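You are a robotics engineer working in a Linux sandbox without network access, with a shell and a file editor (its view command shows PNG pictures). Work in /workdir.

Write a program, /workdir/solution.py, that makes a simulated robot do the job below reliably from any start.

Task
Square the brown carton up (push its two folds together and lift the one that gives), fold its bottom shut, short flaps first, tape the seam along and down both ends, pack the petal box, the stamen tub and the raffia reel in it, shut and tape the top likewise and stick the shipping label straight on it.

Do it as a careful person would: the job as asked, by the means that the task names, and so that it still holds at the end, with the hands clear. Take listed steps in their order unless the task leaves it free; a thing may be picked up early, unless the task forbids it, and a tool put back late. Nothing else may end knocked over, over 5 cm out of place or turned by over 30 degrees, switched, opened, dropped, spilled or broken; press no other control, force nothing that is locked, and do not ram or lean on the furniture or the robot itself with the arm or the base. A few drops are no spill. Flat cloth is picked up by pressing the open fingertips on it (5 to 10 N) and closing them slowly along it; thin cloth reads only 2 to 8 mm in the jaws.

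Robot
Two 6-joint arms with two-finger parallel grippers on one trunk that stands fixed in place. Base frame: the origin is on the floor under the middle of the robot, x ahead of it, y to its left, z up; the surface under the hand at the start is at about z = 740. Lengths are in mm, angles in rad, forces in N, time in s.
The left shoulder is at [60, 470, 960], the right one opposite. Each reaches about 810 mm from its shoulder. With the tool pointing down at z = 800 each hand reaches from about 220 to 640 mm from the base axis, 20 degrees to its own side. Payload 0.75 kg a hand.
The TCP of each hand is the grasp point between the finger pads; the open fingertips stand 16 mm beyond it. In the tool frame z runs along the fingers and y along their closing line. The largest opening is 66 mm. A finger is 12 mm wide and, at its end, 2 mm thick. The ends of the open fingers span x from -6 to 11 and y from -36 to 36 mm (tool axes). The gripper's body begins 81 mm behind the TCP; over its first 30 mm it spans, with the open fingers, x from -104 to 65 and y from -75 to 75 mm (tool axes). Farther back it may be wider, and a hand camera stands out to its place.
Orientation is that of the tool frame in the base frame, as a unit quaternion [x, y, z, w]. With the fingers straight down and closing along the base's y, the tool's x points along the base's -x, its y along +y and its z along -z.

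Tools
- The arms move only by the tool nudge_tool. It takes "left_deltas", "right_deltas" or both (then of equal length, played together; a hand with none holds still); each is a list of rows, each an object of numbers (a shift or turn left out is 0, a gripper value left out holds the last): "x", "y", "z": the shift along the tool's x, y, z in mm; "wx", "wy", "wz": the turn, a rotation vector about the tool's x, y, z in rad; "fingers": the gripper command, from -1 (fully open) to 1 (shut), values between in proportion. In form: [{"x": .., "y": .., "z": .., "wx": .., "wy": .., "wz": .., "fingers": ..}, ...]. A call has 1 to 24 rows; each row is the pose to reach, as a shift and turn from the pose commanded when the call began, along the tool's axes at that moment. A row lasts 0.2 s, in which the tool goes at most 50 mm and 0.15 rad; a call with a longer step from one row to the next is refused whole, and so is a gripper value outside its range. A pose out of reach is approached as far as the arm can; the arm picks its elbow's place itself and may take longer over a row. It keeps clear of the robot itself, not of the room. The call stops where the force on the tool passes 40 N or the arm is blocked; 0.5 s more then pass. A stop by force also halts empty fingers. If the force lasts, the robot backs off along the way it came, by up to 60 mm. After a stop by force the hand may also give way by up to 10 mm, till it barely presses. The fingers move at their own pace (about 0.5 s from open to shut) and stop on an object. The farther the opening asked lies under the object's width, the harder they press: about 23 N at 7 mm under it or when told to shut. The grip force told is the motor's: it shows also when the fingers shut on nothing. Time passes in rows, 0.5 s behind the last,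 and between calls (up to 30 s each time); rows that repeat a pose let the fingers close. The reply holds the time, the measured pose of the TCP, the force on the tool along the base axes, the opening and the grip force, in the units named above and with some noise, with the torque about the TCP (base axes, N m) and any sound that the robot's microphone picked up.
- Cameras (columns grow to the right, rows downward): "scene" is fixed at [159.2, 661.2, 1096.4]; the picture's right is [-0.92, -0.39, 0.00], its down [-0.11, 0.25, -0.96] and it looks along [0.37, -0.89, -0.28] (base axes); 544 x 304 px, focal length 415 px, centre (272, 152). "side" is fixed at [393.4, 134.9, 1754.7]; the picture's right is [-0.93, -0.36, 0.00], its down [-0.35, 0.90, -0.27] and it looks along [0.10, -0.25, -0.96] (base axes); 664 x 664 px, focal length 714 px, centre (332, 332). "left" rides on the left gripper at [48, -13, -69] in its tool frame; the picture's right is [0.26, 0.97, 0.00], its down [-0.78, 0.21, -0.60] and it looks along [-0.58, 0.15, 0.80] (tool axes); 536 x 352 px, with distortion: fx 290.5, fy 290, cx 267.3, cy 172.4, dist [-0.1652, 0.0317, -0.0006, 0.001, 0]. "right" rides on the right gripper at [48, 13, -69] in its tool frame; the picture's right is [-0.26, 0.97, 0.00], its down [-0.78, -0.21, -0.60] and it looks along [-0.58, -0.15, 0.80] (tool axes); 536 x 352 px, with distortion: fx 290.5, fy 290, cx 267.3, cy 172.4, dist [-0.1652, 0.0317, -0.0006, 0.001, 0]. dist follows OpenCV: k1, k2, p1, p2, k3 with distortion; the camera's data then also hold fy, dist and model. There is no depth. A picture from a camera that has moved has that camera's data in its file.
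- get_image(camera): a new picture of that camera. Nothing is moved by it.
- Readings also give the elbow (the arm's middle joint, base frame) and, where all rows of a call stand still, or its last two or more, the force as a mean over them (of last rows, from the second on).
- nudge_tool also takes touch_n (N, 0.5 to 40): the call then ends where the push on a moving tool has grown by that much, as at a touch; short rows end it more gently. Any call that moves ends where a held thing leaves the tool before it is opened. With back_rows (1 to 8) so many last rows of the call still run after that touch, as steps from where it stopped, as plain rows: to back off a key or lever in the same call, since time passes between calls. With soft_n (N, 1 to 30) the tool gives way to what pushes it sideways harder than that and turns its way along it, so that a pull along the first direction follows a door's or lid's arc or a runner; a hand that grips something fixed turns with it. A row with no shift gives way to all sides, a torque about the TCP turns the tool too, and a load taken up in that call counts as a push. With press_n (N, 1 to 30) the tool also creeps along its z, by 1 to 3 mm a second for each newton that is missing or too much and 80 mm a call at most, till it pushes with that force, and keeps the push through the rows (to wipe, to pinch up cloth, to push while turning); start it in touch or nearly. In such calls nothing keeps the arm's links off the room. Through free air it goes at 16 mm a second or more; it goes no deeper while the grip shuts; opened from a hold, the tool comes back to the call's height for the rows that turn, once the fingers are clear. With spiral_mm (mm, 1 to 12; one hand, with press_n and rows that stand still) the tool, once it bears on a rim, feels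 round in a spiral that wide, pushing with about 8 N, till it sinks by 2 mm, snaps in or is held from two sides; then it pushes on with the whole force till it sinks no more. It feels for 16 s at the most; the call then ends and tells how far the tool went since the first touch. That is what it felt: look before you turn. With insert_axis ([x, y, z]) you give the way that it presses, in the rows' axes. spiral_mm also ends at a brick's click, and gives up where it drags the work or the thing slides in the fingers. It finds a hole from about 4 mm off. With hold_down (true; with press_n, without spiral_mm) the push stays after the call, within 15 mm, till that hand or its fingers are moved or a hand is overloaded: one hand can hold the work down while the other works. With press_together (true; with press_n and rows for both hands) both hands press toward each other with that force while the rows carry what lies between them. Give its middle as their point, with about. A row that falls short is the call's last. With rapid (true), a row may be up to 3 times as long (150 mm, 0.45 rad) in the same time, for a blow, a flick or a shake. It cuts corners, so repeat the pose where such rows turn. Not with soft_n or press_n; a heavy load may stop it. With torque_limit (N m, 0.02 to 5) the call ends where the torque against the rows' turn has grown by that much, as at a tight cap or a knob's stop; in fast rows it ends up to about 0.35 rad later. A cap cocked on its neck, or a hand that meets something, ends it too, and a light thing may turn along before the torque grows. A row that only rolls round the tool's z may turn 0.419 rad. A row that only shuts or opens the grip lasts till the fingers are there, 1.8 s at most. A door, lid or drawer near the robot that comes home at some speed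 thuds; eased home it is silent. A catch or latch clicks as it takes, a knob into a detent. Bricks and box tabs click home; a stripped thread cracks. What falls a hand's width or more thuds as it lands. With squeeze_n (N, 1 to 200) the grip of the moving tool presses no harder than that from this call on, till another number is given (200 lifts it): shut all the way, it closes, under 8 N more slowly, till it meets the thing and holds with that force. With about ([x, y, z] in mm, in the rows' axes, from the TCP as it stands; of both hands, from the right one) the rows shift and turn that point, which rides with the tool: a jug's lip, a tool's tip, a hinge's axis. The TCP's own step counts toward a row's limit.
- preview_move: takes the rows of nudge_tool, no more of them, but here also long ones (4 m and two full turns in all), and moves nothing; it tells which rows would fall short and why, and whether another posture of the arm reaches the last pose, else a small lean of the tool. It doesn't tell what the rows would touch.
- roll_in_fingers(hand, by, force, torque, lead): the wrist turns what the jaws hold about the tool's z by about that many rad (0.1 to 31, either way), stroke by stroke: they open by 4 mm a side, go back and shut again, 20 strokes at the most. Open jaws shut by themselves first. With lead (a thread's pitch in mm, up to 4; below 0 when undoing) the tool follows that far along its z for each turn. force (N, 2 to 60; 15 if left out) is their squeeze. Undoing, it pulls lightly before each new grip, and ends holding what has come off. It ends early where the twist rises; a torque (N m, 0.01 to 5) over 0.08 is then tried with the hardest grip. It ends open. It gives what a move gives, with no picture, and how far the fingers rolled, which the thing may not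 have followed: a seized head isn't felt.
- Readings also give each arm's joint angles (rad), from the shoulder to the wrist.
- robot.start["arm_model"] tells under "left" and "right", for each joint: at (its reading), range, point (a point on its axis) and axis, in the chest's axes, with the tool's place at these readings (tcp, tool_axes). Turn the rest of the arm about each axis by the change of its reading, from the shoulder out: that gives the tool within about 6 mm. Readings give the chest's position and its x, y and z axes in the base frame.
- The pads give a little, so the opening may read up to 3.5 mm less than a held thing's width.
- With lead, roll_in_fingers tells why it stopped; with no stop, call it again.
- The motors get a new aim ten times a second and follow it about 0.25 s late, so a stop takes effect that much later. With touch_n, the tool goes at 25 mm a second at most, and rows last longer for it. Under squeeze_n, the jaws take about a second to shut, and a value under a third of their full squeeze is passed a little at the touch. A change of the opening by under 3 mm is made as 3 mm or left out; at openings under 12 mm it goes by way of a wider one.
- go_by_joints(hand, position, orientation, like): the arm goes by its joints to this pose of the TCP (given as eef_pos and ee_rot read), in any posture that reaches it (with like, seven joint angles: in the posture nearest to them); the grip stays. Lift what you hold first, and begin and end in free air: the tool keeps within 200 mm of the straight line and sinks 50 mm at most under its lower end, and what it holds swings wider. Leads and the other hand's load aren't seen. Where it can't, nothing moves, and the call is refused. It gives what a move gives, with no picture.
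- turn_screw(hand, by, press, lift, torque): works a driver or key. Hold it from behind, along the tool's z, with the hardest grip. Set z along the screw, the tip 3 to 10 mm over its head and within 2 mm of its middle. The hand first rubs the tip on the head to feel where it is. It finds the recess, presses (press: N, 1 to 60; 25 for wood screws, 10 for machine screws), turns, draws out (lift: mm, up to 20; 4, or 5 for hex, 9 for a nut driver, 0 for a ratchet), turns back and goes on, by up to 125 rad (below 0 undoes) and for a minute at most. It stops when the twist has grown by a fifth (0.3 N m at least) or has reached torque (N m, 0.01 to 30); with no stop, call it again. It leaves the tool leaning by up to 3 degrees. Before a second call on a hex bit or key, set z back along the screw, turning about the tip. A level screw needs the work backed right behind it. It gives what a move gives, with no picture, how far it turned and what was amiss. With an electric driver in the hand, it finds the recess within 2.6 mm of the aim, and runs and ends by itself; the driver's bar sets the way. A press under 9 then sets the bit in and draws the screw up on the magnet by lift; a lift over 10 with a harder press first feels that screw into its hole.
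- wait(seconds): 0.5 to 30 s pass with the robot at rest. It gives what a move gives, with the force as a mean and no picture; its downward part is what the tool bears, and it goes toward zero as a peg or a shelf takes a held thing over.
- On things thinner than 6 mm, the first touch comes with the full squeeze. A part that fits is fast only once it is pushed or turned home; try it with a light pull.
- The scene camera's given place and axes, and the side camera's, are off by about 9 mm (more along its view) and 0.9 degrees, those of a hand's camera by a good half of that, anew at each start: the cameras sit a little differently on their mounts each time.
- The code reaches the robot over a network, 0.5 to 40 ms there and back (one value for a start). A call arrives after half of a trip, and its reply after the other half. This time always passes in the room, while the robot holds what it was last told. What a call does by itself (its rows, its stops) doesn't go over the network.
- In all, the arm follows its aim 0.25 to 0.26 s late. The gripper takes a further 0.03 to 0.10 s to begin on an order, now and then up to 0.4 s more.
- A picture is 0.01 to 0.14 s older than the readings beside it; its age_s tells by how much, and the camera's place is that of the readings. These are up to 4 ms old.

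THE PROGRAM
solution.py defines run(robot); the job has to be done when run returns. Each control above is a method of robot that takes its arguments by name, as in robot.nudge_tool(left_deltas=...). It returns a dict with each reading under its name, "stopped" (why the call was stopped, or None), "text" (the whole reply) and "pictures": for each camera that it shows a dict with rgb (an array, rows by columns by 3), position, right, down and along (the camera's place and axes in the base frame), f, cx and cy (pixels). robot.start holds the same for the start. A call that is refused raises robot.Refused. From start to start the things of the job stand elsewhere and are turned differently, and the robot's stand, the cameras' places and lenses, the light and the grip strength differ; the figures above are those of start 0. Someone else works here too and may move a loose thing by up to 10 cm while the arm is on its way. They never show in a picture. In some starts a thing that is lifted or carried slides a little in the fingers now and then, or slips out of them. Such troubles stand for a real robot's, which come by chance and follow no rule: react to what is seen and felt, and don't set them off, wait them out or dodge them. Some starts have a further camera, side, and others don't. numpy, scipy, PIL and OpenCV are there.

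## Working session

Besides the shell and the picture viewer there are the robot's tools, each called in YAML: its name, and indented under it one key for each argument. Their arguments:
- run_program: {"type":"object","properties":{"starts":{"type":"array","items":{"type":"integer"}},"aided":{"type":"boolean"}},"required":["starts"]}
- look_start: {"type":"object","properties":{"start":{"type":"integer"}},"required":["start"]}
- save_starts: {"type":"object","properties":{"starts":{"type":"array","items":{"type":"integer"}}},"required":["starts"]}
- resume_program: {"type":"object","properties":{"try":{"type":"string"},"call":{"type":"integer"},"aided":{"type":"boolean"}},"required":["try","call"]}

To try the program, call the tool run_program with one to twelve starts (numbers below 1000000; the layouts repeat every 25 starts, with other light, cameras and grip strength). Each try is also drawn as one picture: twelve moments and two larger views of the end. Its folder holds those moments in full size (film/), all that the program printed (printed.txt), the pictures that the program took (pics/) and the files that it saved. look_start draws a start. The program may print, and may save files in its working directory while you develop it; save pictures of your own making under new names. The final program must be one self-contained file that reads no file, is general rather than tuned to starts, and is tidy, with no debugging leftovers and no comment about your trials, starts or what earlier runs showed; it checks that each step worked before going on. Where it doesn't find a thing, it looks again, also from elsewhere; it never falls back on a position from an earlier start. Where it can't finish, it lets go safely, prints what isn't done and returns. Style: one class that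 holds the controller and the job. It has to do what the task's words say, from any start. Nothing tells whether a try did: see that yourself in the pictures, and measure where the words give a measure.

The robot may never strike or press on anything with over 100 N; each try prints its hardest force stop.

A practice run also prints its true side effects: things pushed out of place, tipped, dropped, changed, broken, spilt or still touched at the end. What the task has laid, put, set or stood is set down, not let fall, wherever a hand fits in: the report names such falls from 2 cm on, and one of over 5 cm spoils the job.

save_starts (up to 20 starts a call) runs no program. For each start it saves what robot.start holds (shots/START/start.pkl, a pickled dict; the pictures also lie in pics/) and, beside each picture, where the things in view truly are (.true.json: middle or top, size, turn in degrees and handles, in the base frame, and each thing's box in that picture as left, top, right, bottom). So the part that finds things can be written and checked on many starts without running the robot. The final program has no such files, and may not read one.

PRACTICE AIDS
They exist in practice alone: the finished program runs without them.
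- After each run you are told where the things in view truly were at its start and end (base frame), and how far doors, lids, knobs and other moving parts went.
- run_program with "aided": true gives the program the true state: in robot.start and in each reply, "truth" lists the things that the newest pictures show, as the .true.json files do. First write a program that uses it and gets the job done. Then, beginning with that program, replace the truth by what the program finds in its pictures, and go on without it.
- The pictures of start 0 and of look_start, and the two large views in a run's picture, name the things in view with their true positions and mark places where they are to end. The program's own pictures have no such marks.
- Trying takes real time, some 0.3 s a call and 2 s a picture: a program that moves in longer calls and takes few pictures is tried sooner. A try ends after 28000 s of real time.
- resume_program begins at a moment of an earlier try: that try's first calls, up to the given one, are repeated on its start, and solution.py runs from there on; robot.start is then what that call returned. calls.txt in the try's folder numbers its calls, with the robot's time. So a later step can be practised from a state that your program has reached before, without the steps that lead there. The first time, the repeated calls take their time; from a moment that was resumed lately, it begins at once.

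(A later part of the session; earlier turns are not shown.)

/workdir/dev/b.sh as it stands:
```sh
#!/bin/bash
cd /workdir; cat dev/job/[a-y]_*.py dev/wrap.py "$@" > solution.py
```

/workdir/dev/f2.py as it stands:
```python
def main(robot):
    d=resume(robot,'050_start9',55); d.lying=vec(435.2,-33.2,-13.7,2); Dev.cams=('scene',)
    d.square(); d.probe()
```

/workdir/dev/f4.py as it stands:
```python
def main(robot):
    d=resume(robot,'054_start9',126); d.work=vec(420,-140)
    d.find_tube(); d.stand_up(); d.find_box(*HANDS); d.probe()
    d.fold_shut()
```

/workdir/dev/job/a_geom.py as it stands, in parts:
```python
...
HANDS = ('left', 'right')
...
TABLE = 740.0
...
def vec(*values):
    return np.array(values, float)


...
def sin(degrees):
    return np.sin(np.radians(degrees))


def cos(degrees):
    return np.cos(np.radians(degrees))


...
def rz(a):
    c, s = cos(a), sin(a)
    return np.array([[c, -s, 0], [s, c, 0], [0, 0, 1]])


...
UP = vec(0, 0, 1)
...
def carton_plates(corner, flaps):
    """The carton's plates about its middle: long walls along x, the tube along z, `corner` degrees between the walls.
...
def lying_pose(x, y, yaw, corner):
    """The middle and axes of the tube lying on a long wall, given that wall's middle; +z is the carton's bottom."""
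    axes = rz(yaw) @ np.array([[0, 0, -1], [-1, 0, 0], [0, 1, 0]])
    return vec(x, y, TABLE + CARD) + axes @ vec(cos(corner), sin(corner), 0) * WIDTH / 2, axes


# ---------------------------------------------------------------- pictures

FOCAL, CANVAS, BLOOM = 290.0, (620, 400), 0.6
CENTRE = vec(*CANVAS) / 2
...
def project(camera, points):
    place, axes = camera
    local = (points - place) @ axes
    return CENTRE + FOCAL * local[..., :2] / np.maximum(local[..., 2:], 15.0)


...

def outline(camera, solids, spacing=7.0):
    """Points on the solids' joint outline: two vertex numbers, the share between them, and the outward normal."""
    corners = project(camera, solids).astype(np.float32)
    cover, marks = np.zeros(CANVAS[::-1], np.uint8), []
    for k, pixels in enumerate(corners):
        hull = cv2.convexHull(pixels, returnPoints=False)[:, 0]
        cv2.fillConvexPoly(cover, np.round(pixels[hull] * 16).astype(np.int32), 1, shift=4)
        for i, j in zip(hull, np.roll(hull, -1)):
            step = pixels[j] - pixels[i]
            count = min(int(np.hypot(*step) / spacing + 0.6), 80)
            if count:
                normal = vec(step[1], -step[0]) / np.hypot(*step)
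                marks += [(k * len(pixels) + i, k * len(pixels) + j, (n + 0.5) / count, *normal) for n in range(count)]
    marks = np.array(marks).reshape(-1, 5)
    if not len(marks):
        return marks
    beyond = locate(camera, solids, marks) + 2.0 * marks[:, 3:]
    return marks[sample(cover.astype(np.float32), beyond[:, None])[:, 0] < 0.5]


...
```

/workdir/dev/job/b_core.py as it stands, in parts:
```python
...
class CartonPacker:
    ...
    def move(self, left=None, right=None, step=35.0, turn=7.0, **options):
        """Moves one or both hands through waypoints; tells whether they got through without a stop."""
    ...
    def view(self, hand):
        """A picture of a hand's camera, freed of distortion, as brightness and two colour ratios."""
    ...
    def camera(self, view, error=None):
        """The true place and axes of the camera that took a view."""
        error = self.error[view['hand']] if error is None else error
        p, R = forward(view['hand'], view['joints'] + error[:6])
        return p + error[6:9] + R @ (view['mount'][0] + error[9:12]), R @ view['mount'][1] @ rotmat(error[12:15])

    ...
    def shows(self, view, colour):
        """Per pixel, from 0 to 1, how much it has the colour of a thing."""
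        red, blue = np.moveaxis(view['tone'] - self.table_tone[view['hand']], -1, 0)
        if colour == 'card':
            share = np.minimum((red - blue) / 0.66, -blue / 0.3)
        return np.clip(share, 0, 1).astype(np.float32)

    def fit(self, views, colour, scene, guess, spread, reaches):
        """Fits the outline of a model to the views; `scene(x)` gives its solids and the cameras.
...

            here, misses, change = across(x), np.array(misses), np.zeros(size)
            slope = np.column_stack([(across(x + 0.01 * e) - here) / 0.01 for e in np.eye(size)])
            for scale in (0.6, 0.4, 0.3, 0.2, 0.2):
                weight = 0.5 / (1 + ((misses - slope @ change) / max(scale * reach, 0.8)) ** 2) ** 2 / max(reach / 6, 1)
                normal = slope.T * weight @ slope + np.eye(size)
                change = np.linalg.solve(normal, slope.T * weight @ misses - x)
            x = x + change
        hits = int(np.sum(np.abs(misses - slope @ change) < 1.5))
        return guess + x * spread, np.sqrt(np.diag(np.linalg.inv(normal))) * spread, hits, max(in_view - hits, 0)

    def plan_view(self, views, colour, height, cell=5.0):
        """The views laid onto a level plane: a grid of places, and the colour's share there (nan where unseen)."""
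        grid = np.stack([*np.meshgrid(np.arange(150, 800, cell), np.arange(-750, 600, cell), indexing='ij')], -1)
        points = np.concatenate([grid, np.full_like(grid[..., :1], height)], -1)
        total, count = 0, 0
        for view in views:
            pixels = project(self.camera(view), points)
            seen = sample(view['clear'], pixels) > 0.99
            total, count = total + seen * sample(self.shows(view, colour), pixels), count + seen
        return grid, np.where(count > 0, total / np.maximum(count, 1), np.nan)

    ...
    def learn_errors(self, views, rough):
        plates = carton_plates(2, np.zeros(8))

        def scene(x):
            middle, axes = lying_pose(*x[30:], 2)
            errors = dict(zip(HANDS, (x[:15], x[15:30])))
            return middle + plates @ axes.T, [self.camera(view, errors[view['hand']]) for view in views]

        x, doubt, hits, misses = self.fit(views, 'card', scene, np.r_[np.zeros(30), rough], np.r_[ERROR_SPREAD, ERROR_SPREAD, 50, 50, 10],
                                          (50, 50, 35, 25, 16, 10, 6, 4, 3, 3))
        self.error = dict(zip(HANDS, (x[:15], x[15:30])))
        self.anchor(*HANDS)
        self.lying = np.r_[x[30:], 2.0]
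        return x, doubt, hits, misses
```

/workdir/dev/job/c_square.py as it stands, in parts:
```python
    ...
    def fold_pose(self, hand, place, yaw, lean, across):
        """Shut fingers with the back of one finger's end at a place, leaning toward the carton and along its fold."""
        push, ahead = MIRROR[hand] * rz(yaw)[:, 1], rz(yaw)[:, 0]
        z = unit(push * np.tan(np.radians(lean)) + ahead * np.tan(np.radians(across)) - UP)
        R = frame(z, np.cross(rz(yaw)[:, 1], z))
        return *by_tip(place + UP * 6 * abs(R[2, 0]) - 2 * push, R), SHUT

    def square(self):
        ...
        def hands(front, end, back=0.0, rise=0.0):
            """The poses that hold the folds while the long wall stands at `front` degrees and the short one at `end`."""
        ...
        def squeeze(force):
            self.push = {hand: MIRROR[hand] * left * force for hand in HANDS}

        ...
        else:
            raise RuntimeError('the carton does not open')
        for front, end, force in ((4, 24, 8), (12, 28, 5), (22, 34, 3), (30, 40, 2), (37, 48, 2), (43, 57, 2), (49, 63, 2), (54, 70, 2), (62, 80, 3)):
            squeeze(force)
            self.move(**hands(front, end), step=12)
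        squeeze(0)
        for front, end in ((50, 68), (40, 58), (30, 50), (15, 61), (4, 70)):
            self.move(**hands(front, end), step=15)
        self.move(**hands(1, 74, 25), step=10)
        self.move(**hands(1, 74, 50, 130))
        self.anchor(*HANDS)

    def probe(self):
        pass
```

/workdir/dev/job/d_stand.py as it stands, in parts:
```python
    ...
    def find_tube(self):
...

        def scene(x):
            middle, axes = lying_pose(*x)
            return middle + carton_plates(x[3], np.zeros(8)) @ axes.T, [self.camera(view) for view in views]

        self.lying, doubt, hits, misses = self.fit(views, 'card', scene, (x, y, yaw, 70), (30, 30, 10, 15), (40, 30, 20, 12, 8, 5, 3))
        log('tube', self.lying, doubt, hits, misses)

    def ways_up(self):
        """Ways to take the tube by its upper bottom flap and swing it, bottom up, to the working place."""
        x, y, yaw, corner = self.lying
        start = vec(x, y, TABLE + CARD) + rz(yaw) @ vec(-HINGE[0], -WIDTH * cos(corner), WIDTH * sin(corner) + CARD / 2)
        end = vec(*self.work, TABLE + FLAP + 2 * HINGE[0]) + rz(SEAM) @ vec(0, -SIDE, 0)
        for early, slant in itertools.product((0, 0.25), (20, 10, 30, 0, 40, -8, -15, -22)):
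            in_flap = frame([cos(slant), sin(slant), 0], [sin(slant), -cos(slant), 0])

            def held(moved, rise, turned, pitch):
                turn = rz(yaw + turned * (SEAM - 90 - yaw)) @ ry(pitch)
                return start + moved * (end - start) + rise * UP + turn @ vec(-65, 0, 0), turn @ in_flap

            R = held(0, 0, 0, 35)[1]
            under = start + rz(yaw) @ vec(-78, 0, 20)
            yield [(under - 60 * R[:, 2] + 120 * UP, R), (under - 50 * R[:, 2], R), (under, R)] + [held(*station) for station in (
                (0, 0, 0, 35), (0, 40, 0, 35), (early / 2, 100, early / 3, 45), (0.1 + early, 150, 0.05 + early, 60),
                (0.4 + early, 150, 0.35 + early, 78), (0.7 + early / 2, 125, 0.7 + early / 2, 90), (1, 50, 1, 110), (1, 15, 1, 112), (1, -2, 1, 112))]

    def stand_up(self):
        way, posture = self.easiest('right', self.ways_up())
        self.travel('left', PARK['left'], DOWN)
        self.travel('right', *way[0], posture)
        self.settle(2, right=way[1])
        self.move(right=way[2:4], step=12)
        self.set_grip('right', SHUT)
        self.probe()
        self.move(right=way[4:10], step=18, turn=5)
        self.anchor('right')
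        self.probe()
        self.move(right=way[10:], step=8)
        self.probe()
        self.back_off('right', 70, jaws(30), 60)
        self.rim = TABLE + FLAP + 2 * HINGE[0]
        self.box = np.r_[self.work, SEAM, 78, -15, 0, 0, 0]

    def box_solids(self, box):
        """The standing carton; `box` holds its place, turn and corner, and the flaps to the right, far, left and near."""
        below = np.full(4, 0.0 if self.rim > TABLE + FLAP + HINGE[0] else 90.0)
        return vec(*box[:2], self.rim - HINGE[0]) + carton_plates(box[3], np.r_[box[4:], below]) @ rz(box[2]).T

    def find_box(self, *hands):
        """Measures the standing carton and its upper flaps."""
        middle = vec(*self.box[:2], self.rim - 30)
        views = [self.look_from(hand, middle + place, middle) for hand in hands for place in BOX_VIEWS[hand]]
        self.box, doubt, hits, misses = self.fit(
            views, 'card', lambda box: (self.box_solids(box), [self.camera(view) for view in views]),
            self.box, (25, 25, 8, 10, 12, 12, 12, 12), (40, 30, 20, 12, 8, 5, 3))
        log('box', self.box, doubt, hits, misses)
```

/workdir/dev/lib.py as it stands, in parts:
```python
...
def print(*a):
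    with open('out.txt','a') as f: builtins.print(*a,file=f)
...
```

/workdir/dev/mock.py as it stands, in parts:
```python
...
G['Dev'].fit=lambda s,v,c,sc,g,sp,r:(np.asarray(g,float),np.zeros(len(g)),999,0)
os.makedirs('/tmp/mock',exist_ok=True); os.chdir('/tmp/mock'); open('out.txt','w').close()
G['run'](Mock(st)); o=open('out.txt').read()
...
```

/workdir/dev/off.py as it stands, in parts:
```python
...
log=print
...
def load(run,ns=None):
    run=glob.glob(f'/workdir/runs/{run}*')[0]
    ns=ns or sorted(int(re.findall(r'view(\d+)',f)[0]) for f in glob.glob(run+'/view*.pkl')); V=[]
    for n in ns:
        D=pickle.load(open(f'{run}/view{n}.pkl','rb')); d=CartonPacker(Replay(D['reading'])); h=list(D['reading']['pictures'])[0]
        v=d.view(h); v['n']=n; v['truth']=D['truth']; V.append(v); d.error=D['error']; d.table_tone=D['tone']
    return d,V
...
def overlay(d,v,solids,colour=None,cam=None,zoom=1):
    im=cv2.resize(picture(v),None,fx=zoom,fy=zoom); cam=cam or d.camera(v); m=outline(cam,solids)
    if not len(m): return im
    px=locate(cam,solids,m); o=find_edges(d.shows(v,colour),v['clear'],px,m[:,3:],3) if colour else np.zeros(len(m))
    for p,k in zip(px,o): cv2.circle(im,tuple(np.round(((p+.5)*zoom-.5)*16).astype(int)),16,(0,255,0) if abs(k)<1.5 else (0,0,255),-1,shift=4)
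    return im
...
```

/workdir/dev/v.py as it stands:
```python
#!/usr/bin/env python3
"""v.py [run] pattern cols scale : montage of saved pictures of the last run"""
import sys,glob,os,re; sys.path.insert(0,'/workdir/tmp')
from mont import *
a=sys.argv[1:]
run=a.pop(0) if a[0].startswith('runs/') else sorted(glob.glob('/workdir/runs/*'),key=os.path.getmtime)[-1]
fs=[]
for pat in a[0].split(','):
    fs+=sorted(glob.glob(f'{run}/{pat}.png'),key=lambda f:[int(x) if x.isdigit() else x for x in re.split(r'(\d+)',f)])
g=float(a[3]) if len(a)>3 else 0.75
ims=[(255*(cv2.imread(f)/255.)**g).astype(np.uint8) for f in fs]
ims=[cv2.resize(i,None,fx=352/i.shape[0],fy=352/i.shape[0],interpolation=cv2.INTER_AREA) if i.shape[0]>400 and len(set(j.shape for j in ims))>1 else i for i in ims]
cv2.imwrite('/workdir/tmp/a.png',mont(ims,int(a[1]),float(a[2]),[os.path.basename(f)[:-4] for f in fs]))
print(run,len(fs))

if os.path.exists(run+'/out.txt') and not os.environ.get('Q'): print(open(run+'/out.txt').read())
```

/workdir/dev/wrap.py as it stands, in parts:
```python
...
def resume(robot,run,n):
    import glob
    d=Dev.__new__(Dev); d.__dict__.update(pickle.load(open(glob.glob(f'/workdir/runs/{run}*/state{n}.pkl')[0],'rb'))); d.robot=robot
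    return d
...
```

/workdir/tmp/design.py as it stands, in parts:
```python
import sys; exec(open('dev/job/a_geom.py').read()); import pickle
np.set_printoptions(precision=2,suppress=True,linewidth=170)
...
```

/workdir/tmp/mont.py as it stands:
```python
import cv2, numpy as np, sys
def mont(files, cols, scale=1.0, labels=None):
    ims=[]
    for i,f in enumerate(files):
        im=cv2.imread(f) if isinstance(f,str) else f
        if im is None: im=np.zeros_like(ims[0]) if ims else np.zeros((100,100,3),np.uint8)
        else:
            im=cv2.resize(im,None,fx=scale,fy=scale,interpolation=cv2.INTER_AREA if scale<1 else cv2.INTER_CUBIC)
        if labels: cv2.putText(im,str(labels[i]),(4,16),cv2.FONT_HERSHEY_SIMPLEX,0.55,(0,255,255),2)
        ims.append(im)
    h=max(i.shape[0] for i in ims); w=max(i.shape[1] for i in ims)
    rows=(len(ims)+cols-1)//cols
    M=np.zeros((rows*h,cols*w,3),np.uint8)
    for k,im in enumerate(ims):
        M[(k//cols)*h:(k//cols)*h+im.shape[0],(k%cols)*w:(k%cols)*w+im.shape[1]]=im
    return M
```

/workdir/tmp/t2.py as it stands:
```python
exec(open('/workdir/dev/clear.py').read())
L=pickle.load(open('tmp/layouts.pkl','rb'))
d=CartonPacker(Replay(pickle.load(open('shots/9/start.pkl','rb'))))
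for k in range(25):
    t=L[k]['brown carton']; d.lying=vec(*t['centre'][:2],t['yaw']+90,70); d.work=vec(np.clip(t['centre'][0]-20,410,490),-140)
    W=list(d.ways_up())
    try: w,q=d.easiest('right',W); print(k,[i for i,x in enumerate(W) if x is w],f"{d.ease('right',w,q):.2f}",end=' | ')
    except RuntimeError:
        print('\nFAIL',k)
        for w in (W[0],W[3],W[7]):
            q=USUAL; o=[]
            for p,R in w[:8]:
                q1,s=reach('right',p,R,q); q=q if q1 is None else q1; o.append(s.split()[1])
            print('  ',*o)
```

View /workdir/tmp/a.png

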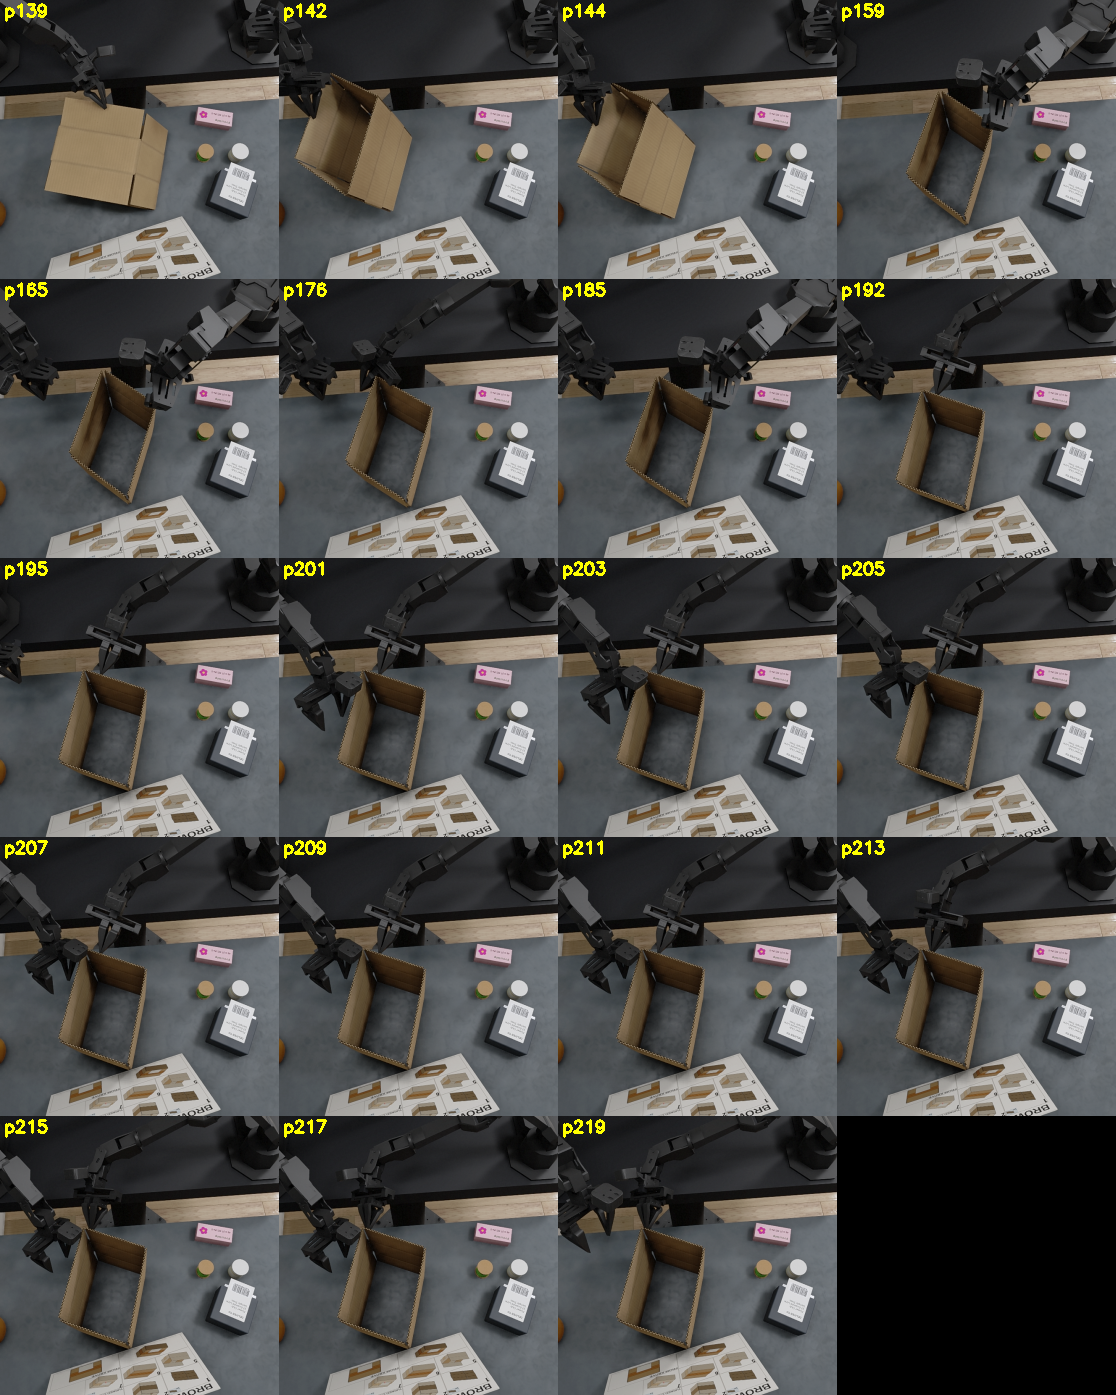

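```bash
cd /workdir && python3 - <<'E'
f='dev/job/d_stand.py'; s=open(f).read()
a=s.index("                (0, 0, 0, 35), (0, 40"); b=s.index("    def stand_up")
s=s[:a]+"""                (0, 0, 0, 35), (0, 80, 0, 35), (early / 2, 130, early / 3, 42), (0.1 + early, 150, 0.05 + early, 55),
                (0.4 + early, 150, 0.35 + early, 68), (0.7 + early / 2, 120, 0.7 + early / 2, 80), (1, 50, 1, 91), (1, 12, 1, 91), (1, -2, 1, 91))]

"""+s[b:]
s=s.replace("78, -15, 0, 0, 0]","74, 0, 0, 0, 0]")
s=s.replace("""        def scene(x):
            middle, axes = lying_pose(*x)
            return middle + carton_plates(x[3], np.zeros(8)) @ axes.T, [self.camera(view) for view in views]

        self.lying, doubt, hits, misses = self.fit(views, 'card', scene, (x, y, yaw, 70), (30, 30, 10, 15), (40, 30, 20, 12, 8, 5, 3))
        log('tube', self.lying, doubt, hits, misses)
""","""        self.lying = self.measure(views, 'card', lying_solids, (x, y, yaw, 70), (30, 30, 10, 15))
""")
s=s.replace("""        self.box, doubt, hits, misses = self.fit(
            views, 'card', lambda box: (self.box_solids(box), [self.camera(view) for view in views]),
            self.box, (25, 25, 8, 10, 12, 12, 12, 12), (40, 30, 20, 12, 8, 5, 3))
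        log('box', self.box, doubt, hits, misses)
""","""        self.box = self.measure(views, 'card', self.box_solids, self.box, (25, 25, 8, 10, 12, 12, 12, 12))
""")
open(f,'w').write(s)
f='dev/job/a_geom.py'; s=open(f).read()
s=s.replace("""

# ---------------------------------------------------------------- pictures""","""

def lying_solids(lying):
    middle, axes = lying_pose(*lying)
    return middle + carton_plates(lying[3], np.zeros(8)) @ axes.T


# ---------------------------------------------------------------- pictures""")
s=s.replace("""def outline(camera""","""def silhouette(camera, solids, shrink=4):
    cover = np.zeros((CANVAS[1] // shrink, CANVAS[0] // shrink), np.uint8)
    for pixels in np.round(project(camera, solids) * 16 / shrink).astype(np.int32):
        cv2.fillConvexPoly(cover, cv2.convexHull(pixels), 1, shift=4)
    return cover > 0


def outline(camera""")
open(f,'w').write(s)
f='dev/job/b_core.py'; s=open(f).read()
s=s.replace("""    def plan_view(self""","""    def measure(self, views, colour, model, guess, spread):
        \"\"\"Slides and turns a model till it covers the colour best, then fits its outline; None if it doesn't match.\"\"\"
        cameras = [self.camera(view) for view in views]
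        evidence = [((2 * self.shows(view, colour) - 1) * view['clear'])[::4, ::4] for view in views]

        def cover(x):
            solids = model(x)
            return sum(seen[silhouette(camera, solids)].sum() for seen, camera in zip(evidence, cameras))

        x, strides = np.asarray(guess, float), np.diag(spread)[:3]
        for scale in (1.5, 0.7, 0.3):
            for _ in range(8):
                x, before = max([x, *(x + scale * strides), *(x - scale * strides)], key=cover), x
                if x is before:
                    break
        x, doubt, hits, misses = self.fit(views, colour, lambda at: (model(at), cameras), x, spread, (25, 18, 12, 8, 5, 3))
        log('  seen', colour, x, doubt, hits, misses)
        return x if hits > 0.6 * misses and hits > 15 else None

    def plan_view(self""")
s=s.replace("""        plates = carton_plates(2, np.zeros(8))

        def scene(x):
            middle, axes = lying_pose(*x[30:], 2)
            errors = dict(zip(HANDS, (x[:15], x[15:30])))
            return middle + plates @ axes.T, [self""","""        def scene(x):
            errors = dict(zip(HANDS, (x[:15], x[15:30])))
            return lying_solids((*x[30:], 2)), [self""")
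open(f,'w').write(s)
f='dev/mock.py'; s=open(f).read()
s=s.replace("os.makedirs(","G['Dev'].measure=lambda s,v,c,m,g,sp,*a,**k:np.asarray(g,float)\nos.makedirs(")
open(f,'w').write(s)
E
python3 tmp/t2.py; cat > tmp/t4.py <<'E'
exec(open('/workdir/dev/off.py').read())
import time
d,V=load('056'); print([v['n'] for v in V]); d.rim=927.4
t=time.time(); x=d.measure(V[2:6],'card',d.box_solids,vec(420,-140,-20,74,0,0,0,0),(25,25,8,10,12,12,12,12)); print(time.time()-t)
cv2.imwrite('tmp/a.png',mont([overlay(d,v,d.box_solids(x),'card') for v in V[2:6]]+[overlay(d,v,lying_solids((438.9,-28.1,-13.8,66)),'card') for v in V[:2]],3,0.7,['']*6))
E
python3 tmp/t4.py
```

```text
0 [0] 0.54 | 1 [1] 0.40 | 2 [1] 0.41 | 3 [1] 0.43 | 4 [1] 0.45 | 5 [6] 0.07 | 6 [3] 0.24 | 7 [1] 0.50 | 8 [1] 0.46 | 9 [4] 0.46 | 10 [0] 0.43 | 11 [0] 0.37 | 12 [1] 0.45 | 13 [1] 0.44 | 14 [1] 0.51 | 15 [0] 0.62 | 16 [5] 0.21 | 17 [0] 0.49 | 18 [1] 0.38 | 19 [0] 0.41 | 20 [3] 0.26 | 21 [3] 0.28 | 22 [0] 0.40 | 23 [1] 0.44 | 24 [1] 0.51 | [130, 134, 149, 152, 156, 159, 182, 185]
  seen card [486.2 -44.1 -22.5  70.4   0.1   2.3   1.4   1.2] [0.4 0.3 0.1 0.2 0.4 0.5 0.4 0.4] 181 209
0.1110372543334961
```

View /workdir/tmp/a.png

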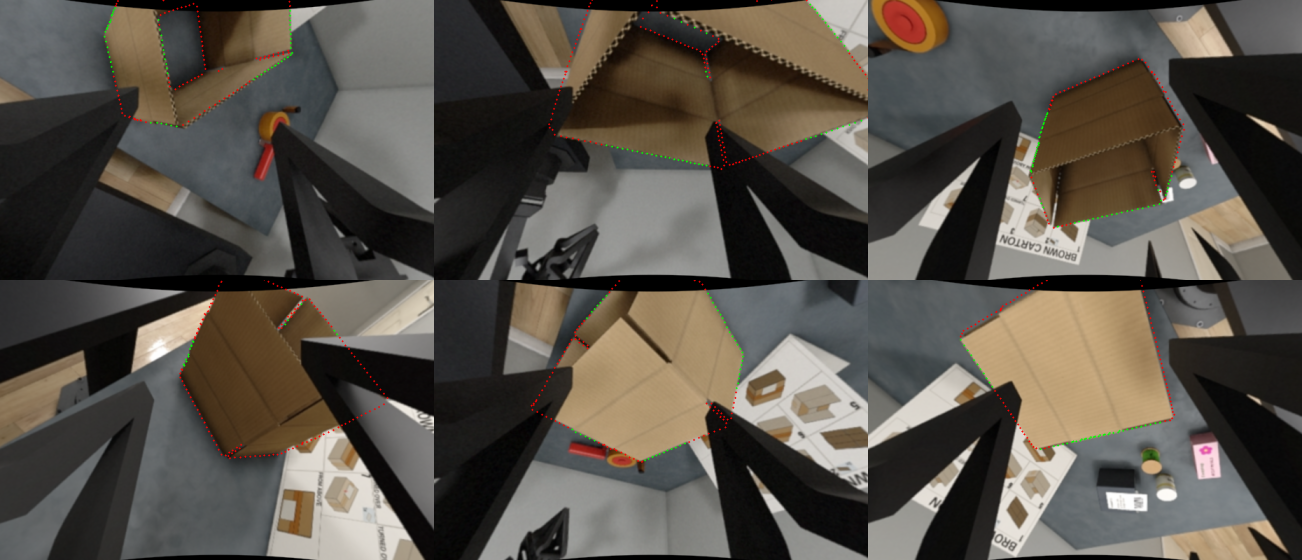

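```bash
cd /workdir && sed -i 's/hits = int(np.sum(np.abs(misses - slope @ change) < 1.5))/hits = int(np.sum(np.abs(misses - slope @ change) < 2.5))/; s/(25, 18, 12, 8, 5, 3))/(25, 18, 12, 8, 5, 4))/' dev/job/b_core.py && dev/b.sh dev/f4.py; python3 dev/mock.py 054 126
```

```text
mock ok
```

resume_program:
  try: "054_start9"
  call: 126
  aided: true

```text
start 9: the program ran to its end; ended at 234 s after 98 calls; force stops 0; side effects: carton right bottom is still touched; picture: runs/057_start9/film.png
truly, at the start (base frame, mm): brown carton middle [433.0, -36.0, 742.0], turned -104.0 degrees; petal box middle [319.0, 286.0, 760.0], turned -106.0 degrees; brown carton inside top [390.0, -25.0, 828.0], turned -104.0 degrees; stamen tub middle [453.0, 343.0, 769.0], turned -90.0 degrees; raffia reel middle [442.0, 235.0, 765.0], turned -84.0 degrees; shipping label middle [560.0, 308.0, 815.0], turned -118.0 degrees; brown carton left bottom flap middle [354.0, 19.0, 749.0], turned to 0.0 degrees (shut 90.0, open 0.0); brown carton front bottom flap middle [342.0, -14.0, 742.0], turned to 0.0 degrees (shut 90.0, open 0.0); brown carton left wall middle [441.0, -2.0, 749.0], turned to 2.0 degrees (shut 90.0, open 0.0); brown carton back bottom flap middle [302.0, -179.0, 752.0], turned to 0.0 degrees (shut 90.0, open 0.0); brown carton back wall middle [393.0, -201.0, 752.0], turned to 178.0 degrees (shut 90.0, open 0.0); brown carton left top flap middle [529.0, -23.0, 749.0], turned to 0.0 degrees (shut 90.0, open 0.0); brown carton front top flap middle [524.0, -58.0, 742.0], turned to 0.0 degrees (shut 90.0, open 0.0); brown carton back top flap middle [484.0, -223.0, 752.0], turned to 0.0 degrees (shut 90.0, open 0.0); label feeder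 middle [583.0, 296.0, 777.0], turned -118.0 degrees; carton leaflet middle [776.0, -47.0, 873.0], turned -77.0 degrees
truly, at the end (base frame, mm): brown carton middle [440.0, -111.0, 876.0], turned -162.0 degrees; petal box middle [319.0, 286.0, 760.0], turned -106.0 degrees; brown carton inside top [467.0, -194.0, 921.0], turned -162.0 degrees; stamen tub middle [453.0, 343.0, 769.0], turned -90.0 degrees; raffia reel middle [442.0, 235.0, 765.0], turned -84.0 degrees; shipping label middle [560.0, 308.0, 815.0], turned -118.0 degrees; brown carton front bottom flap middle [439.0, -109.0, 970.0], turned to -2.4 degrees (shut 90.0, open 0.0); brown carton left bottom flap middle [514.0, -150.0, 966.0], turned to 5.7 degrees (shut 90.0, open 0.0); brown carton left wall middle [518.0, -152.0, 876.0], turned to 45.2 degrees (shut 90.0, open 0.0); brown carton back bottom flap middle [365.0, -268.0, 970.0], turned to -1.3 degrees (shut 90.0, open 0.0); brown carton right bottom flap middle [288.0, -226.0, 966.0], turned to 1.5 degrees (shut 90.0, open 0.0); brown carton front top flap middle [440.0, -111.0, 783.0], turned to -0.3 degrees (shut 90.0, open 0.0); brown carton back wall middle [365.0, -267.0, 876.0], turned to 134.8 degrees (shut 90.0, open 0.0); brown carton right wall middle [287.0, -226.0, 876.0], turned to 45.2 degrees (shut 90.0, open 0.0); brown carton left top flap middle [518.0, -152.0, 787.0], turned to -0.0 degrees (shut 90.0, open 0.0); brown carton right top flap middle [286.0, -225.0, 787.0], turned to -1.3 degrees (shut 90.0, open 0.0)
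truly, parts that move: brown carton left bottom flap turns from 90 (shut) to 0 (open) degrees: 0 at the start, 0 to 18.2 on the way, 5.7 at the end; brown carton front bottom flap turns from 90 (shut) to 0 (open) degrees: 0 at the start, -13.1 to 0.1 on the way, -2.4 at the end; brown carton left wall turns from 90 (shut) to 0 (open) degrees: 2 at the start, 2 to 73 on the way, 45.2 at the end; brown carton back bottom flap turns from 90 (shut) to 0 (open) degrees: 0 at the start, -10.7 to 0.1 on the way, -1.3 at the end; brown carton back wall turns from 90 (shut) to 0 (open) degrees: 178 at the start, 107 to 178 on the way, 134.8 at the end; brown carton left top flap turns from 90 (shut) to 0 (open) degrees: 0 at the start, 0 to 0 on the way, -0 at the end; brown carton front top flap turns from 90 (shut) to 0 (open) degrees: 0 at the start, -1.6 to 1.2 on the way, -0.3 at the end; brown carton back top flap turns from 90 (shut) to 0 (open) degrees: 0 at the start, -5.2 to 8.9 on the way, 8.9 at the end
```

```bash
cd /workdir && python3 dev/v.py 'p*' 5 0.4
```

```text
/workdir/runs/057_start9 19
  seen card [438.9 -28.2 -14.   66. ] [0.6 0.5 0.3 0.2] 102 55
[140] l p=299,331,1111 e=-1,1,1 F=3,-2,1 r p=321,-69,937 e=0,2,-1 F=-1,0,0 w=7.2 w 63 B 0 -11 0 -0 T ? 0 0 0 (450,-28,750 -105 6)
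[143] l p=299,332,1110 e=-1,2,0 F=3,-1,1 r p=391,-221,1040 e=0,0,0 F=0,2,2 w=2.6 w 72 B 0 -2 0 -0 T ? 0 -0 0 (486,-87,895 160 88)
[145] l p=298,332,1110 e=-2,2,0 F=2,-2,1 r p=393,-218,1014 e=4,5,23 F=-4,7,30 w=2.6 w 73 B 0 -3 0 -0 T ? -5 -0 0 (495,-79,877 160 90)
  seen card [ 443.6 -149.1  -19.7   73.3   -0.2    2.3    0.9    2. ] [0.3 0.4 0.1 0.2 0.3 0.5 0.4 0.3] 337 158
[160] l p=430,49,1084 e=2,-1,-6 F=5,-4,2 r p=459,-348,1092 e=0,0,1 F=1,0,2 w 73 B 0 -1 0 -0 T 1 -0 ? 0 (493,-83,876 161 90)
[167] l p=430,49,1085 e=2,-1,-6 F=2,-2,0 r p=397,-241,990 e=1,-3,0 F=6,4,4 w=2.9 w 73 B 0 -8 0 -0 T ? -2 -0 0 (491,-88,885 161 93)
[180] l p=350,-143,912 e=-3,0,0 F=1,-2,4 r p=396,-242,990 e=0,-4,0 F=4,2,-1 w=2.9 w 38 B 0 -4 0 1 T 1 -0 ? 0 (553,-171,892 159 98)
  seen card [ 452.  -154.9  -20.2   67.1  -20.5    4.4    8.7   58. ] [ 0.9  0.6  0.5  0.7  1.8  9.4  3.1 12. ] 81 114
[189] l p=464,54,1077 e=1,1,2 F=-2,0,1 r p=395,-242,990 e=-1,-4,0 F=1,1,-2 w=2.6 w 61 B 0 -3 0 1 T ? -0 -0 0 (520,-110,905 160 100)
[196] l p=425,-68,991 e=2,0,4 F=-4,8,1 r p=395,-242,991 e=-1,-4,1 F=1,1,-2 w=2.6 w 60 B 0 -4 0 2 T 1 -0 ? 0 (521,-111,905 159 100)
[199] l p=429,-54,990 e=1,0,3 F=-3,9,0 r p=393,-249,982 e=0,-1,-4 F=-4,-5,0 w=2.6 w 61 B 0 -4 0 2 T 1 -0 ? 0 (521,-105,923 159 109)
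[206] l p=429,-56,990 e=0,-1,3 F=-1,4,1 r p=532,-155,975 e=1,0,-11 F=8,6,-2 w 63 B 0 -1 2 1 T 1 1 -0 0 (477,-70,876 178 90)
[208] l p=429,-56,990 e=0,-1,3 F=-2,3,2 r p=512,-149,973 e=2,-2,-5 F=10,7,2 w 58 B -0 -1 5 2 T 0 1 -0 ? (471,-71,876 178 90)
[210] l p=428,-56,990 e=0,-2,3 F=-2,3,0 r p=494,-147,963 e=3,-2,0 F=11,6,6 w 51 B -4 -2 8 4 T -0 0 -0 ? (465,-75,876 179 90)
[212] l p=425,-58,990 e=-3,-4,3 F=-3,4,1 r p=480,-154,950 e=3,-2,1 F=11,7,8 w 50 B -7 -4 12 4 T -1 3 -0 ? (458,-81,876 -180 90)
[214] l p=425,-58,989 e=-3,-4,2 F=-2,2,1 r p=473,-162,939 e=4,-2,4 F=10,6,11 w 50 B -10 -7 17 2 T -1 6 -0 ? (456,-87,877 -179 91)
[216] l p=425,-59,989 e=-4,-4,2 F=-2,2,2 r p=470,-161,934 e=5,2,12 F=2,3,28 w 49 B -11 -6 18 1 T 1 6 -0 ? (451,-91,877 -175 91)
[218] l p=423,-72,993 e=2,2,7 F=-2,11,5 r p=470,-160,934 e=4,3,12 F=1,2,28 w 44 B -12 -2 18 2 T 1 7 -0 ? (450,-100,876 -170 90)
[220] l p=423,-83,1005 e=7,5,26 F=-2,15,13 r p=471,-163,933 e=5,0,12 F=-1,-1,27 w 41 B -12 -2 18 3 T -0 8 -0 ? (452,-108,876 -167 90)
[222] l p=420,-91,1009 e=7,5,36 F=-2,15,15 r p=472,-164,933 e=6,-1,12 F=-1,-3,27 w 39 B -13 -2 18 2 T -2 9 -0 ? (455,-113,876 -165 91)
[224] l p=413,-96,975 e=0,0,2 F=-1,0,2 r p=468,-164,1085 e=0,0,0 F=0,0,-5 w 45 B -2 -1 6 2 T -0 9 -0 -1 (440,-111,876 -162 90)
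```

```bash
cd /workdir && Q=1 python3 dev/v.py 'p144,p159,p166,p179,p188,p195,p198,p205' 4 0.45
```

```text
/workdir/runs/057_start9 8
```

View /workdir/tmp/a.png

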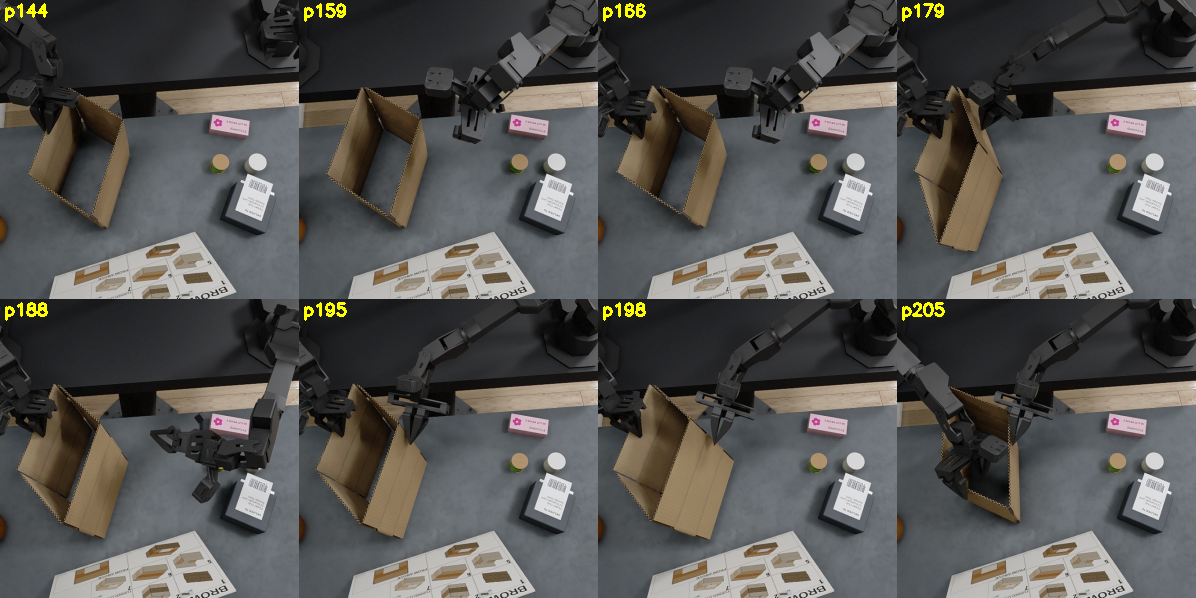

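```bash
cd /workdir && cp dev/job/c_square.py tmp/c_square.bak && python3 - <<'E'
f='dev/job/c_square.py'; s=open(f).read()
s=s.replace("""        self.move(**hands(1, 74, 25), step=10)
""","""        self.move(**hands(1, 74, 25), step=10); self.probe()
        for k in range(3):
            self.move(**hands(2, 74), step=10)
            for front, end in ((15, 66), (30, 62), (43, 62), (54, 70), (60, 77)):
                squeeze(2); self.move(**hands(front, end), step=12)
            self.probe(); squeeze(0)
            for front, end in ((50, 68), (40, 64), (30, 62), (15, 70), (4, 78)):
                self.move(**hands(front, end), step=15)
            self.move(**hands(1, 78, 25), step=10); self.probe()
""")
open(f,'w').write(s)
E
dev/b.sh dev/f2.py; cp tmp/c_square.bak dev/job/c_square.py
```

```text
(no output)
```

resume_program:
  try: "050_start9"
  call: 55
  aided: true

```text
start 9: the program ran to its end; ended at 143 s after 80 calls; force stops 0; side effects: none; picture: runs/058_start9/film.png
truly, at the start (base frame, mm): brown carton middle [433.0, -36.0, 742.0], turned -104.0 degrees; petal box middle [319.0, 286.0, 760.0], turned -106.0 degrees; brown carton inside top [390.0, -25.0, 828.0], turned -104.0 degrees; stamen tub middle [453.0, 343.0, 769.0], turned -90.0 degrees; raffia reel middle [442.0, 235.0, 765.0], turned -84.0 degrees; shipping label middle [560.0, 308.0, 815.0], turned -118.0 degrees; brown carton left bottom flap middle [354.0, 19.0, 749.0], turned to 0.0 degrees (shut 90.0, open 0.0); brown carton front bottom flap middle [342.0, -14.0, 742.0], turned to 0.0 degrees (shut 90.0, open 0.0); brown carton left wall middle [441.0, -2.0, 749.0], turned to 2.0 degrees (shut 90.0, open 0.0); brown carton back bottom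 flap middle [302.0, -179.0, 752.0], turned to 0.0 degrees (shut 90.0, open 0.0); brown carton back wall middle [393.0, -201.0, 752.0], turned to 178.0 degrees (shut 90.0, open 0.0); brown carton left top flap middle [529.0, -23.0, 749.0], turned to 0.0 degrees (shut 90.0, open 0.0); brown carton front top flap middle [524.0, -58.0, 742.0], turned to 0.0 degrees (shut 90.0, open 0.0); brown carton back top flap middle [484.0, -223.0, 752.0], turned to 0.0 degrees (shut 90.0, open 0.0); label feeder middle [583.0, 296.0, 777.0], turned -118.0 degrees; carton leaflet middle [776.0, -47.0, 873.0], turned -77.0 degrees
truly, at the end (base frame, mm): petal box middle [319.0, 286.0, 760.0], turned -106.0 degrees; brown carton inside top [442.0, 138.0, 828.0], turned -105.0 degrees; stamen tub middle [453.0, 343.0, 769.0], turned -90.0 degrees; raffia reel middle [453.0, 282.0, 765.0], turned -84.0 degrees; shipping label middle [560.0, 308.0, 815.0], turned -118.0 degrees; brown carton left wall middle [494.0, 161.0, 754.0], turned to 5.8 degrees (shut 90.0, open 0.0); brown carton left bottom flap middle [408.0, 185.0, 754.0], turned to 0.0 degrees (shut 90.0, open 0.0); brown carton left top flap middle [581.0, 137.0, 754.0], turned to 0.0 degrees (shut 90.0, open 0.0); brown carton front bottom flap middle [395.0, 151.0, 742.0], turned to 0.3 degrees (shut 90.0, open 0.0); brown carton front top flap middle [576.0, 102.0, 742.0], turned to 0.2 degrees (shut 90.0, open 0.0); label feeder middle [583.0, 296.0, 777.0], turned -118.0 degrees; brown carton back wall middle [441.0, -37.0, 763.0], turned to 174.2 degrees (shut 90.0, open 0.0); brown carton back bottom flap middle [350.0, -12.0, 763.0], turned to 0.0 degrees (shut 90.0, open 0.0); brown carton back top flap middle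 [531.0, -61.0, 763.0], turned to 0.0 degrees (shut 90.0, open 0.0); brown carton right wall middle [431.0, -71.0, 750.0], turned to 5.8 degrees (shut 90.0, open 0.0); brown carton right bottom flap middle [345.0, -47.0, 751.0], turned to 0.1 degrees (shut 90.0, open 0.0)
truly, parts that move: brown carton left bottom flap turns from 90 (shut) to 0 (open) degrees: 0 at the start, 0 to 0 on the way, 0 at the end; brown carton front bottom flap turns from 90 (shut) to 0 (open) degrees: 0 at the start, 0 to 0.4 on the way, 0.3 at the end; brown carton left wall turns from 90 (shut) to 0 (open) degrees: 2 at the start, 2 to 135 on the way, 5.8 at the end; brown carton back bottom flap turns from 90 (shut) to 0 (open) degrees: 0 at the start, 0 to 0 on the way, 0 at the end; brown carton back wall turns from 90 (shut) to 0 (open) degrees: 178 at the start, 45 to 178 on the way, 174.2 at the end; brown carton left top flap turns from 90 (shut) to 0 (open) degrees: 0 at the start, 0 to 0.1 on the way, 0 at the end; brown carton front top flap turns from 90 (shut) to 0 (open) degrees: 0 at the start, 0 to 0.2 on the way, 0.2 at the end; brown carton back top flap turns from 90 (shut) to 0 (open) degrees: 0 at the start, 0 to 0 on the way, 0 at the end
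```

```bash
cd /workdir && cat runs/058*/out.txt | cut -c1-170
```

```text
[409.9 409.2 408.8 408.3 408.7 408.  407.7 406.6 406.2 404.3 401.6]
[91] l p=473,122,761 e=1,3,2 F=2,-1,2 r p=384,-233,914 e=-2,1,2 F=7,4,-2 w 66 B 0 0 0 0 T 0 0 0 -0 (441,-30,742 -103 0)
[98] l p=464,96,956 e=-3,-2,-1 F=0,-1,-4 r p=420,-82,926 e=-3,2,11 F=-7,-6,5 w 82 B 0 0 0 0 T ? 0 0 -0 (467,59,742 -105 0)
[105] l p=471,115,765 e=-1,-4,6 F=0,-5,5 r p=387,-222,917 e=-2,1,1 F=7,4,-2 w 2 B 0 0 0 0 T 0 0 0 ? (484,125,742 -104 0)
[112] l p=465,97,956 e=-3,-1,-1 F=0,0,-4 r p=417,-84,920 e=-5,1,5 F=-7,-5,-1 w 10 B 0 0 0 0 T 0 0 0 -0 (483,120,742 -104 0)
[119] l p=472,117,765 e=0,-2,6 F=1,-3,4 r p=387,-222,916 e=-2,0,0 F=6,4,-2 w 2 B 0 0 0 0 T 0 0 0 ? (485,125,742 -104 0)
[126] l p=464,96,956 e=-3,-2,-1 F=-1,0,-4 r p=418,-83,920 e=-4,2,6 F=-6,-7,0 w 8 B 0 0 0 0 T 0 0 0 -0 (484,121,742 -104 0)
[133] l p=471,116,765 e=-1,-4,5 F=1,-3,4 r p=386,-222,918 e=-3,1,2 F=6,4,-2 w 2 B 0 0 0 0 T 0 0 0 ? (486,125,742 -104 0)
[135] l p=479,146,890 e=0,0,0 F=0,0,-4 r p=377,-259,1043 e=0,0,0 F=0,1,-4 w 6 B 0 0 0 0 T 0 0 0 ? 
```

```bash
cd /workdir && cat > dev/f5.py <<'E'
def main(robot):
    d=resume(robot,'058_start9',90); x,y,yaw=443.2,-27.2,-13.3; left=rz(yaw)[:,1]; fold=vec(x,y,TABLE)+left*120
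    def H(end,back=0,lb=0): return dict(left=d.fold_pose('left',fold+left*lb+UP*2.7,yaw,42,15),right=d.fold_pose('right',fold-left*(240+170*cos(end)+3.7*sin(end)+back)+UP*(170*sin(end)-4),yaw,35,0))
    d.move(**H(70,25,15),step=10); d.move(**H(70,15,0),step=6)
    for k in range(3):
        d.move(**{h:[H(e)[h] for e in (75,85,95,105,112)] for h in HANDS},step=10); d.probe()
        d.move(**{h:[H(e)[h] for e in (100,85,70,62)] for h in HANDS},step=15); d.probe()
E
dev/b.sh dev/f5.py; python3 dev/mock.py 058 90
```

```text
mock ok
```

resume_program:
  try: "058_start9"
  call: 90
  aided: true

```text
start 9: the program ran to its end; ended at 116 s after 14 calls; force stops 0; side effects: carton back is still touched; picture: runs/059_start9/film.png
truly, at the start (base frame, mm): brown carton middle [433.0, -36.0, 742.0], turned -104.0 degrees; petal box middle [319.0, 286.0, 760.0], turned -106.0 degrees; brown carton inside top [390.0, -25.0, 828.0], turned -104.0 degrees; stamen tub middle [453.0, 343.0, 769.0], turned -90.0 degrees; raffia reel middle [442.0, 235.0, 765.0], turned -84.0 degrees; shipping label middle [560.0, 308.0, 815.0], turned -118.0 degrees; brown carton left bottom flap middle [354.0, 19.0, 749.0], turned to 0.0 degrees (shut 90.0, open 0.0); brown carton front bottom flap middle [342.0, -14.0, 742.0], turned to 0.0 degrees (shut 90.0, open 0.0); brown carton left wall middle [441.0, -2.0, 749.0], turned to 2.0 degrees (shut 90.0, open 0.0); brown carton back bottom flap middle [302.0, -179.0, 752.0], turned to 0.0 degrees (shut 90.0, open 0.0); brown carton back wall middle [393.0, -201.0, 752.0], turned to 178.0 degrees (shut 90.0, open 0.0); brown carton left top flap middle [529.0, -23.0, 749.0], turned to 0.0 degrees (shut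 90.0, open 0.0); brown carton front top flap middle [524.0, -58.0, 742.0], turned to 0.0 degrees (shut 90.0, open 0.0); brown carton back top flap middle [484.0, -223.0, 752.0], turned to 0.0 degrees (shut 90.0, open 0.0); label feeder middle [583.0, 296.0, 777.0], turned -118.0 degrees; carton leaflet middle [776.0, -47.0, 873.0], turned -77.0 degrees
truly, at the end (base frame, mm): brown carton middle [435.0, -86.0, 742.0], turned -103.0 degrees; petal box middle [319.0, 286.0, 760.0], turned -106.0 degrees; brown carton inside top [391.0, -76.0, 828.0], turned -103.0 degrees; stamen tub middle [453.0, 343.0, 769.0], turned -90.0 degrees; raffia reel middle [442.0, 235.0, 765.0], turned -84.0 degrees; shipping label middle [560.0, 308.0, 815.0], turned -118.0 degrees; brown carton back wall middle [421.0, -150.0, 902.0], turned to 112.7 degrees (shut 90.0, open 0.0); brown carton right wall middle [401.0, -237.0, 821.0], turned to 67.3 degrees (shut 90.0, open 0.0); brown carton left wall middle [454.0, 1.0, 823.0], turned to 67.3 degrees (shut 90.0, open 0.0); brown carton right bottom flap middle [313.0, -217.0, 821.0], turned to 0.1 degrees (shut 90.0, open 0.0); brown carton back bottom flap middle [329.0, -129.0, 902.0], turned to 0.0 degrees (shut 90.0, open 0.0); brown carton right top flap middle [489.0, -256.0, 821.0], turned to -0.0 degrees (shut 90.0, open 0.0); brown carton back top flap middle [512.0, -170.0, 902.0], turned to 0.0 degrees (shut 90.0, open 0.0); brown carton left bottom flap middle [366.0, 21.0, 823.0], turned to 0.0 degrees (shut 90.0, open 0.0); brown carton left top flap middle [542.0, -18.0, 823.0], turned to 0.0 degrees (shut 90.0, open 0.0); brown carton front bottom flap middle [343.0, -65.0, 742.0], turned to 0.3 degrees (shut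 90.0, open 0.0)
truly, parts that move: brown carton left bottom flap turns from 90 (shut) to 0 (open) degrees: 0 at the start, 0 to 0 on the way, 0 at the end; brown carton front bottom flap turns from 90 (shut) to 0 (open) degrees: 0 at the start, 0 to 0.4 on the way, 0.3 at the end; brown carton left wall turns from 90 (shut) to 0 (open) degrees: 2 at the start, 2 to 135 on the way, 67.3 at the end; brown carton back bottom flap turns from 90 (shut) to 0 (open) degrees: 0 at the start, 0 to 0 on the way, 0 at the end; brown carton back wall turns from 90 (shut) to 0 (open) degrees: 178 at the start, 45 to 178 on the way, 112.7 at the end; brown carton left top flap turns from 90 (shut) to 0 (open) degrees: 0 at the start, 0 to 0 on the way, 0 at the end; brown carton front top flap turns from 90 (shut) to 0 (open) degrees: 0 at the start, 0 to 0.3 on the way, 0.3 at the end; brown carton back top flap turns from 90 (shut) to 0 (open) degrees: 0 at the start, 0 to 0 on the way, 0 at the end
```

```bash
cd /workdir && cat runs/059*/out.txt | cut -c1-170
```

```text
[94] l p=475,111,757 e=5,8,1 F=-3,9,1 r p=427,-102,910 e=0,-6,3 F=-8,-13,1 w 135 B 0 0 0 0 T 0 0 0 -0 (420,-86,770 -104 9)
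[96] l p=470,105,756 e=0,2,0 F=-4,1,3 r p=393,-229,923 e=0,6,24 F=-3,-1,18 w 76 B 0 0 0 0 T ? 0 0 -0 (432,-69,742 -104 0)
[98] l p=477,111,757 e=6,8,1 F=-1,9,1 r p=428,-102,909 e=1,-6,2 F=-7,-12,2 w 135 B 0 0 0 0 T ? 0 0 -0 (421,-87,770 -104 9)
[100] l p=471,104,757 e=0,2,1 F=-1,1,2 r p=394,-229,924 e=0,7,24 F=-5,0,19 w 77 B 0 0 0 0 T ? 0 0 -0 (433,-70,742 -104 0)
[102] l p=473,105,756 e=2,3,0 F=-1,2,2 r p=426,-96,914 e=-1,0,7 F=-4,-6,1 w 117 B 0 0 0 0 T ? 0 0 -0 (435,-86,742 -103 0)
[104] l p=471,103,756 e=0,1,0 F=0,1,1 r p=396,-234,920 e=2,1,21 F=1,-2,9 w 67 B 0 0 0 0 T ? 0 0 -0 (435,-86,742 -103 0)
```

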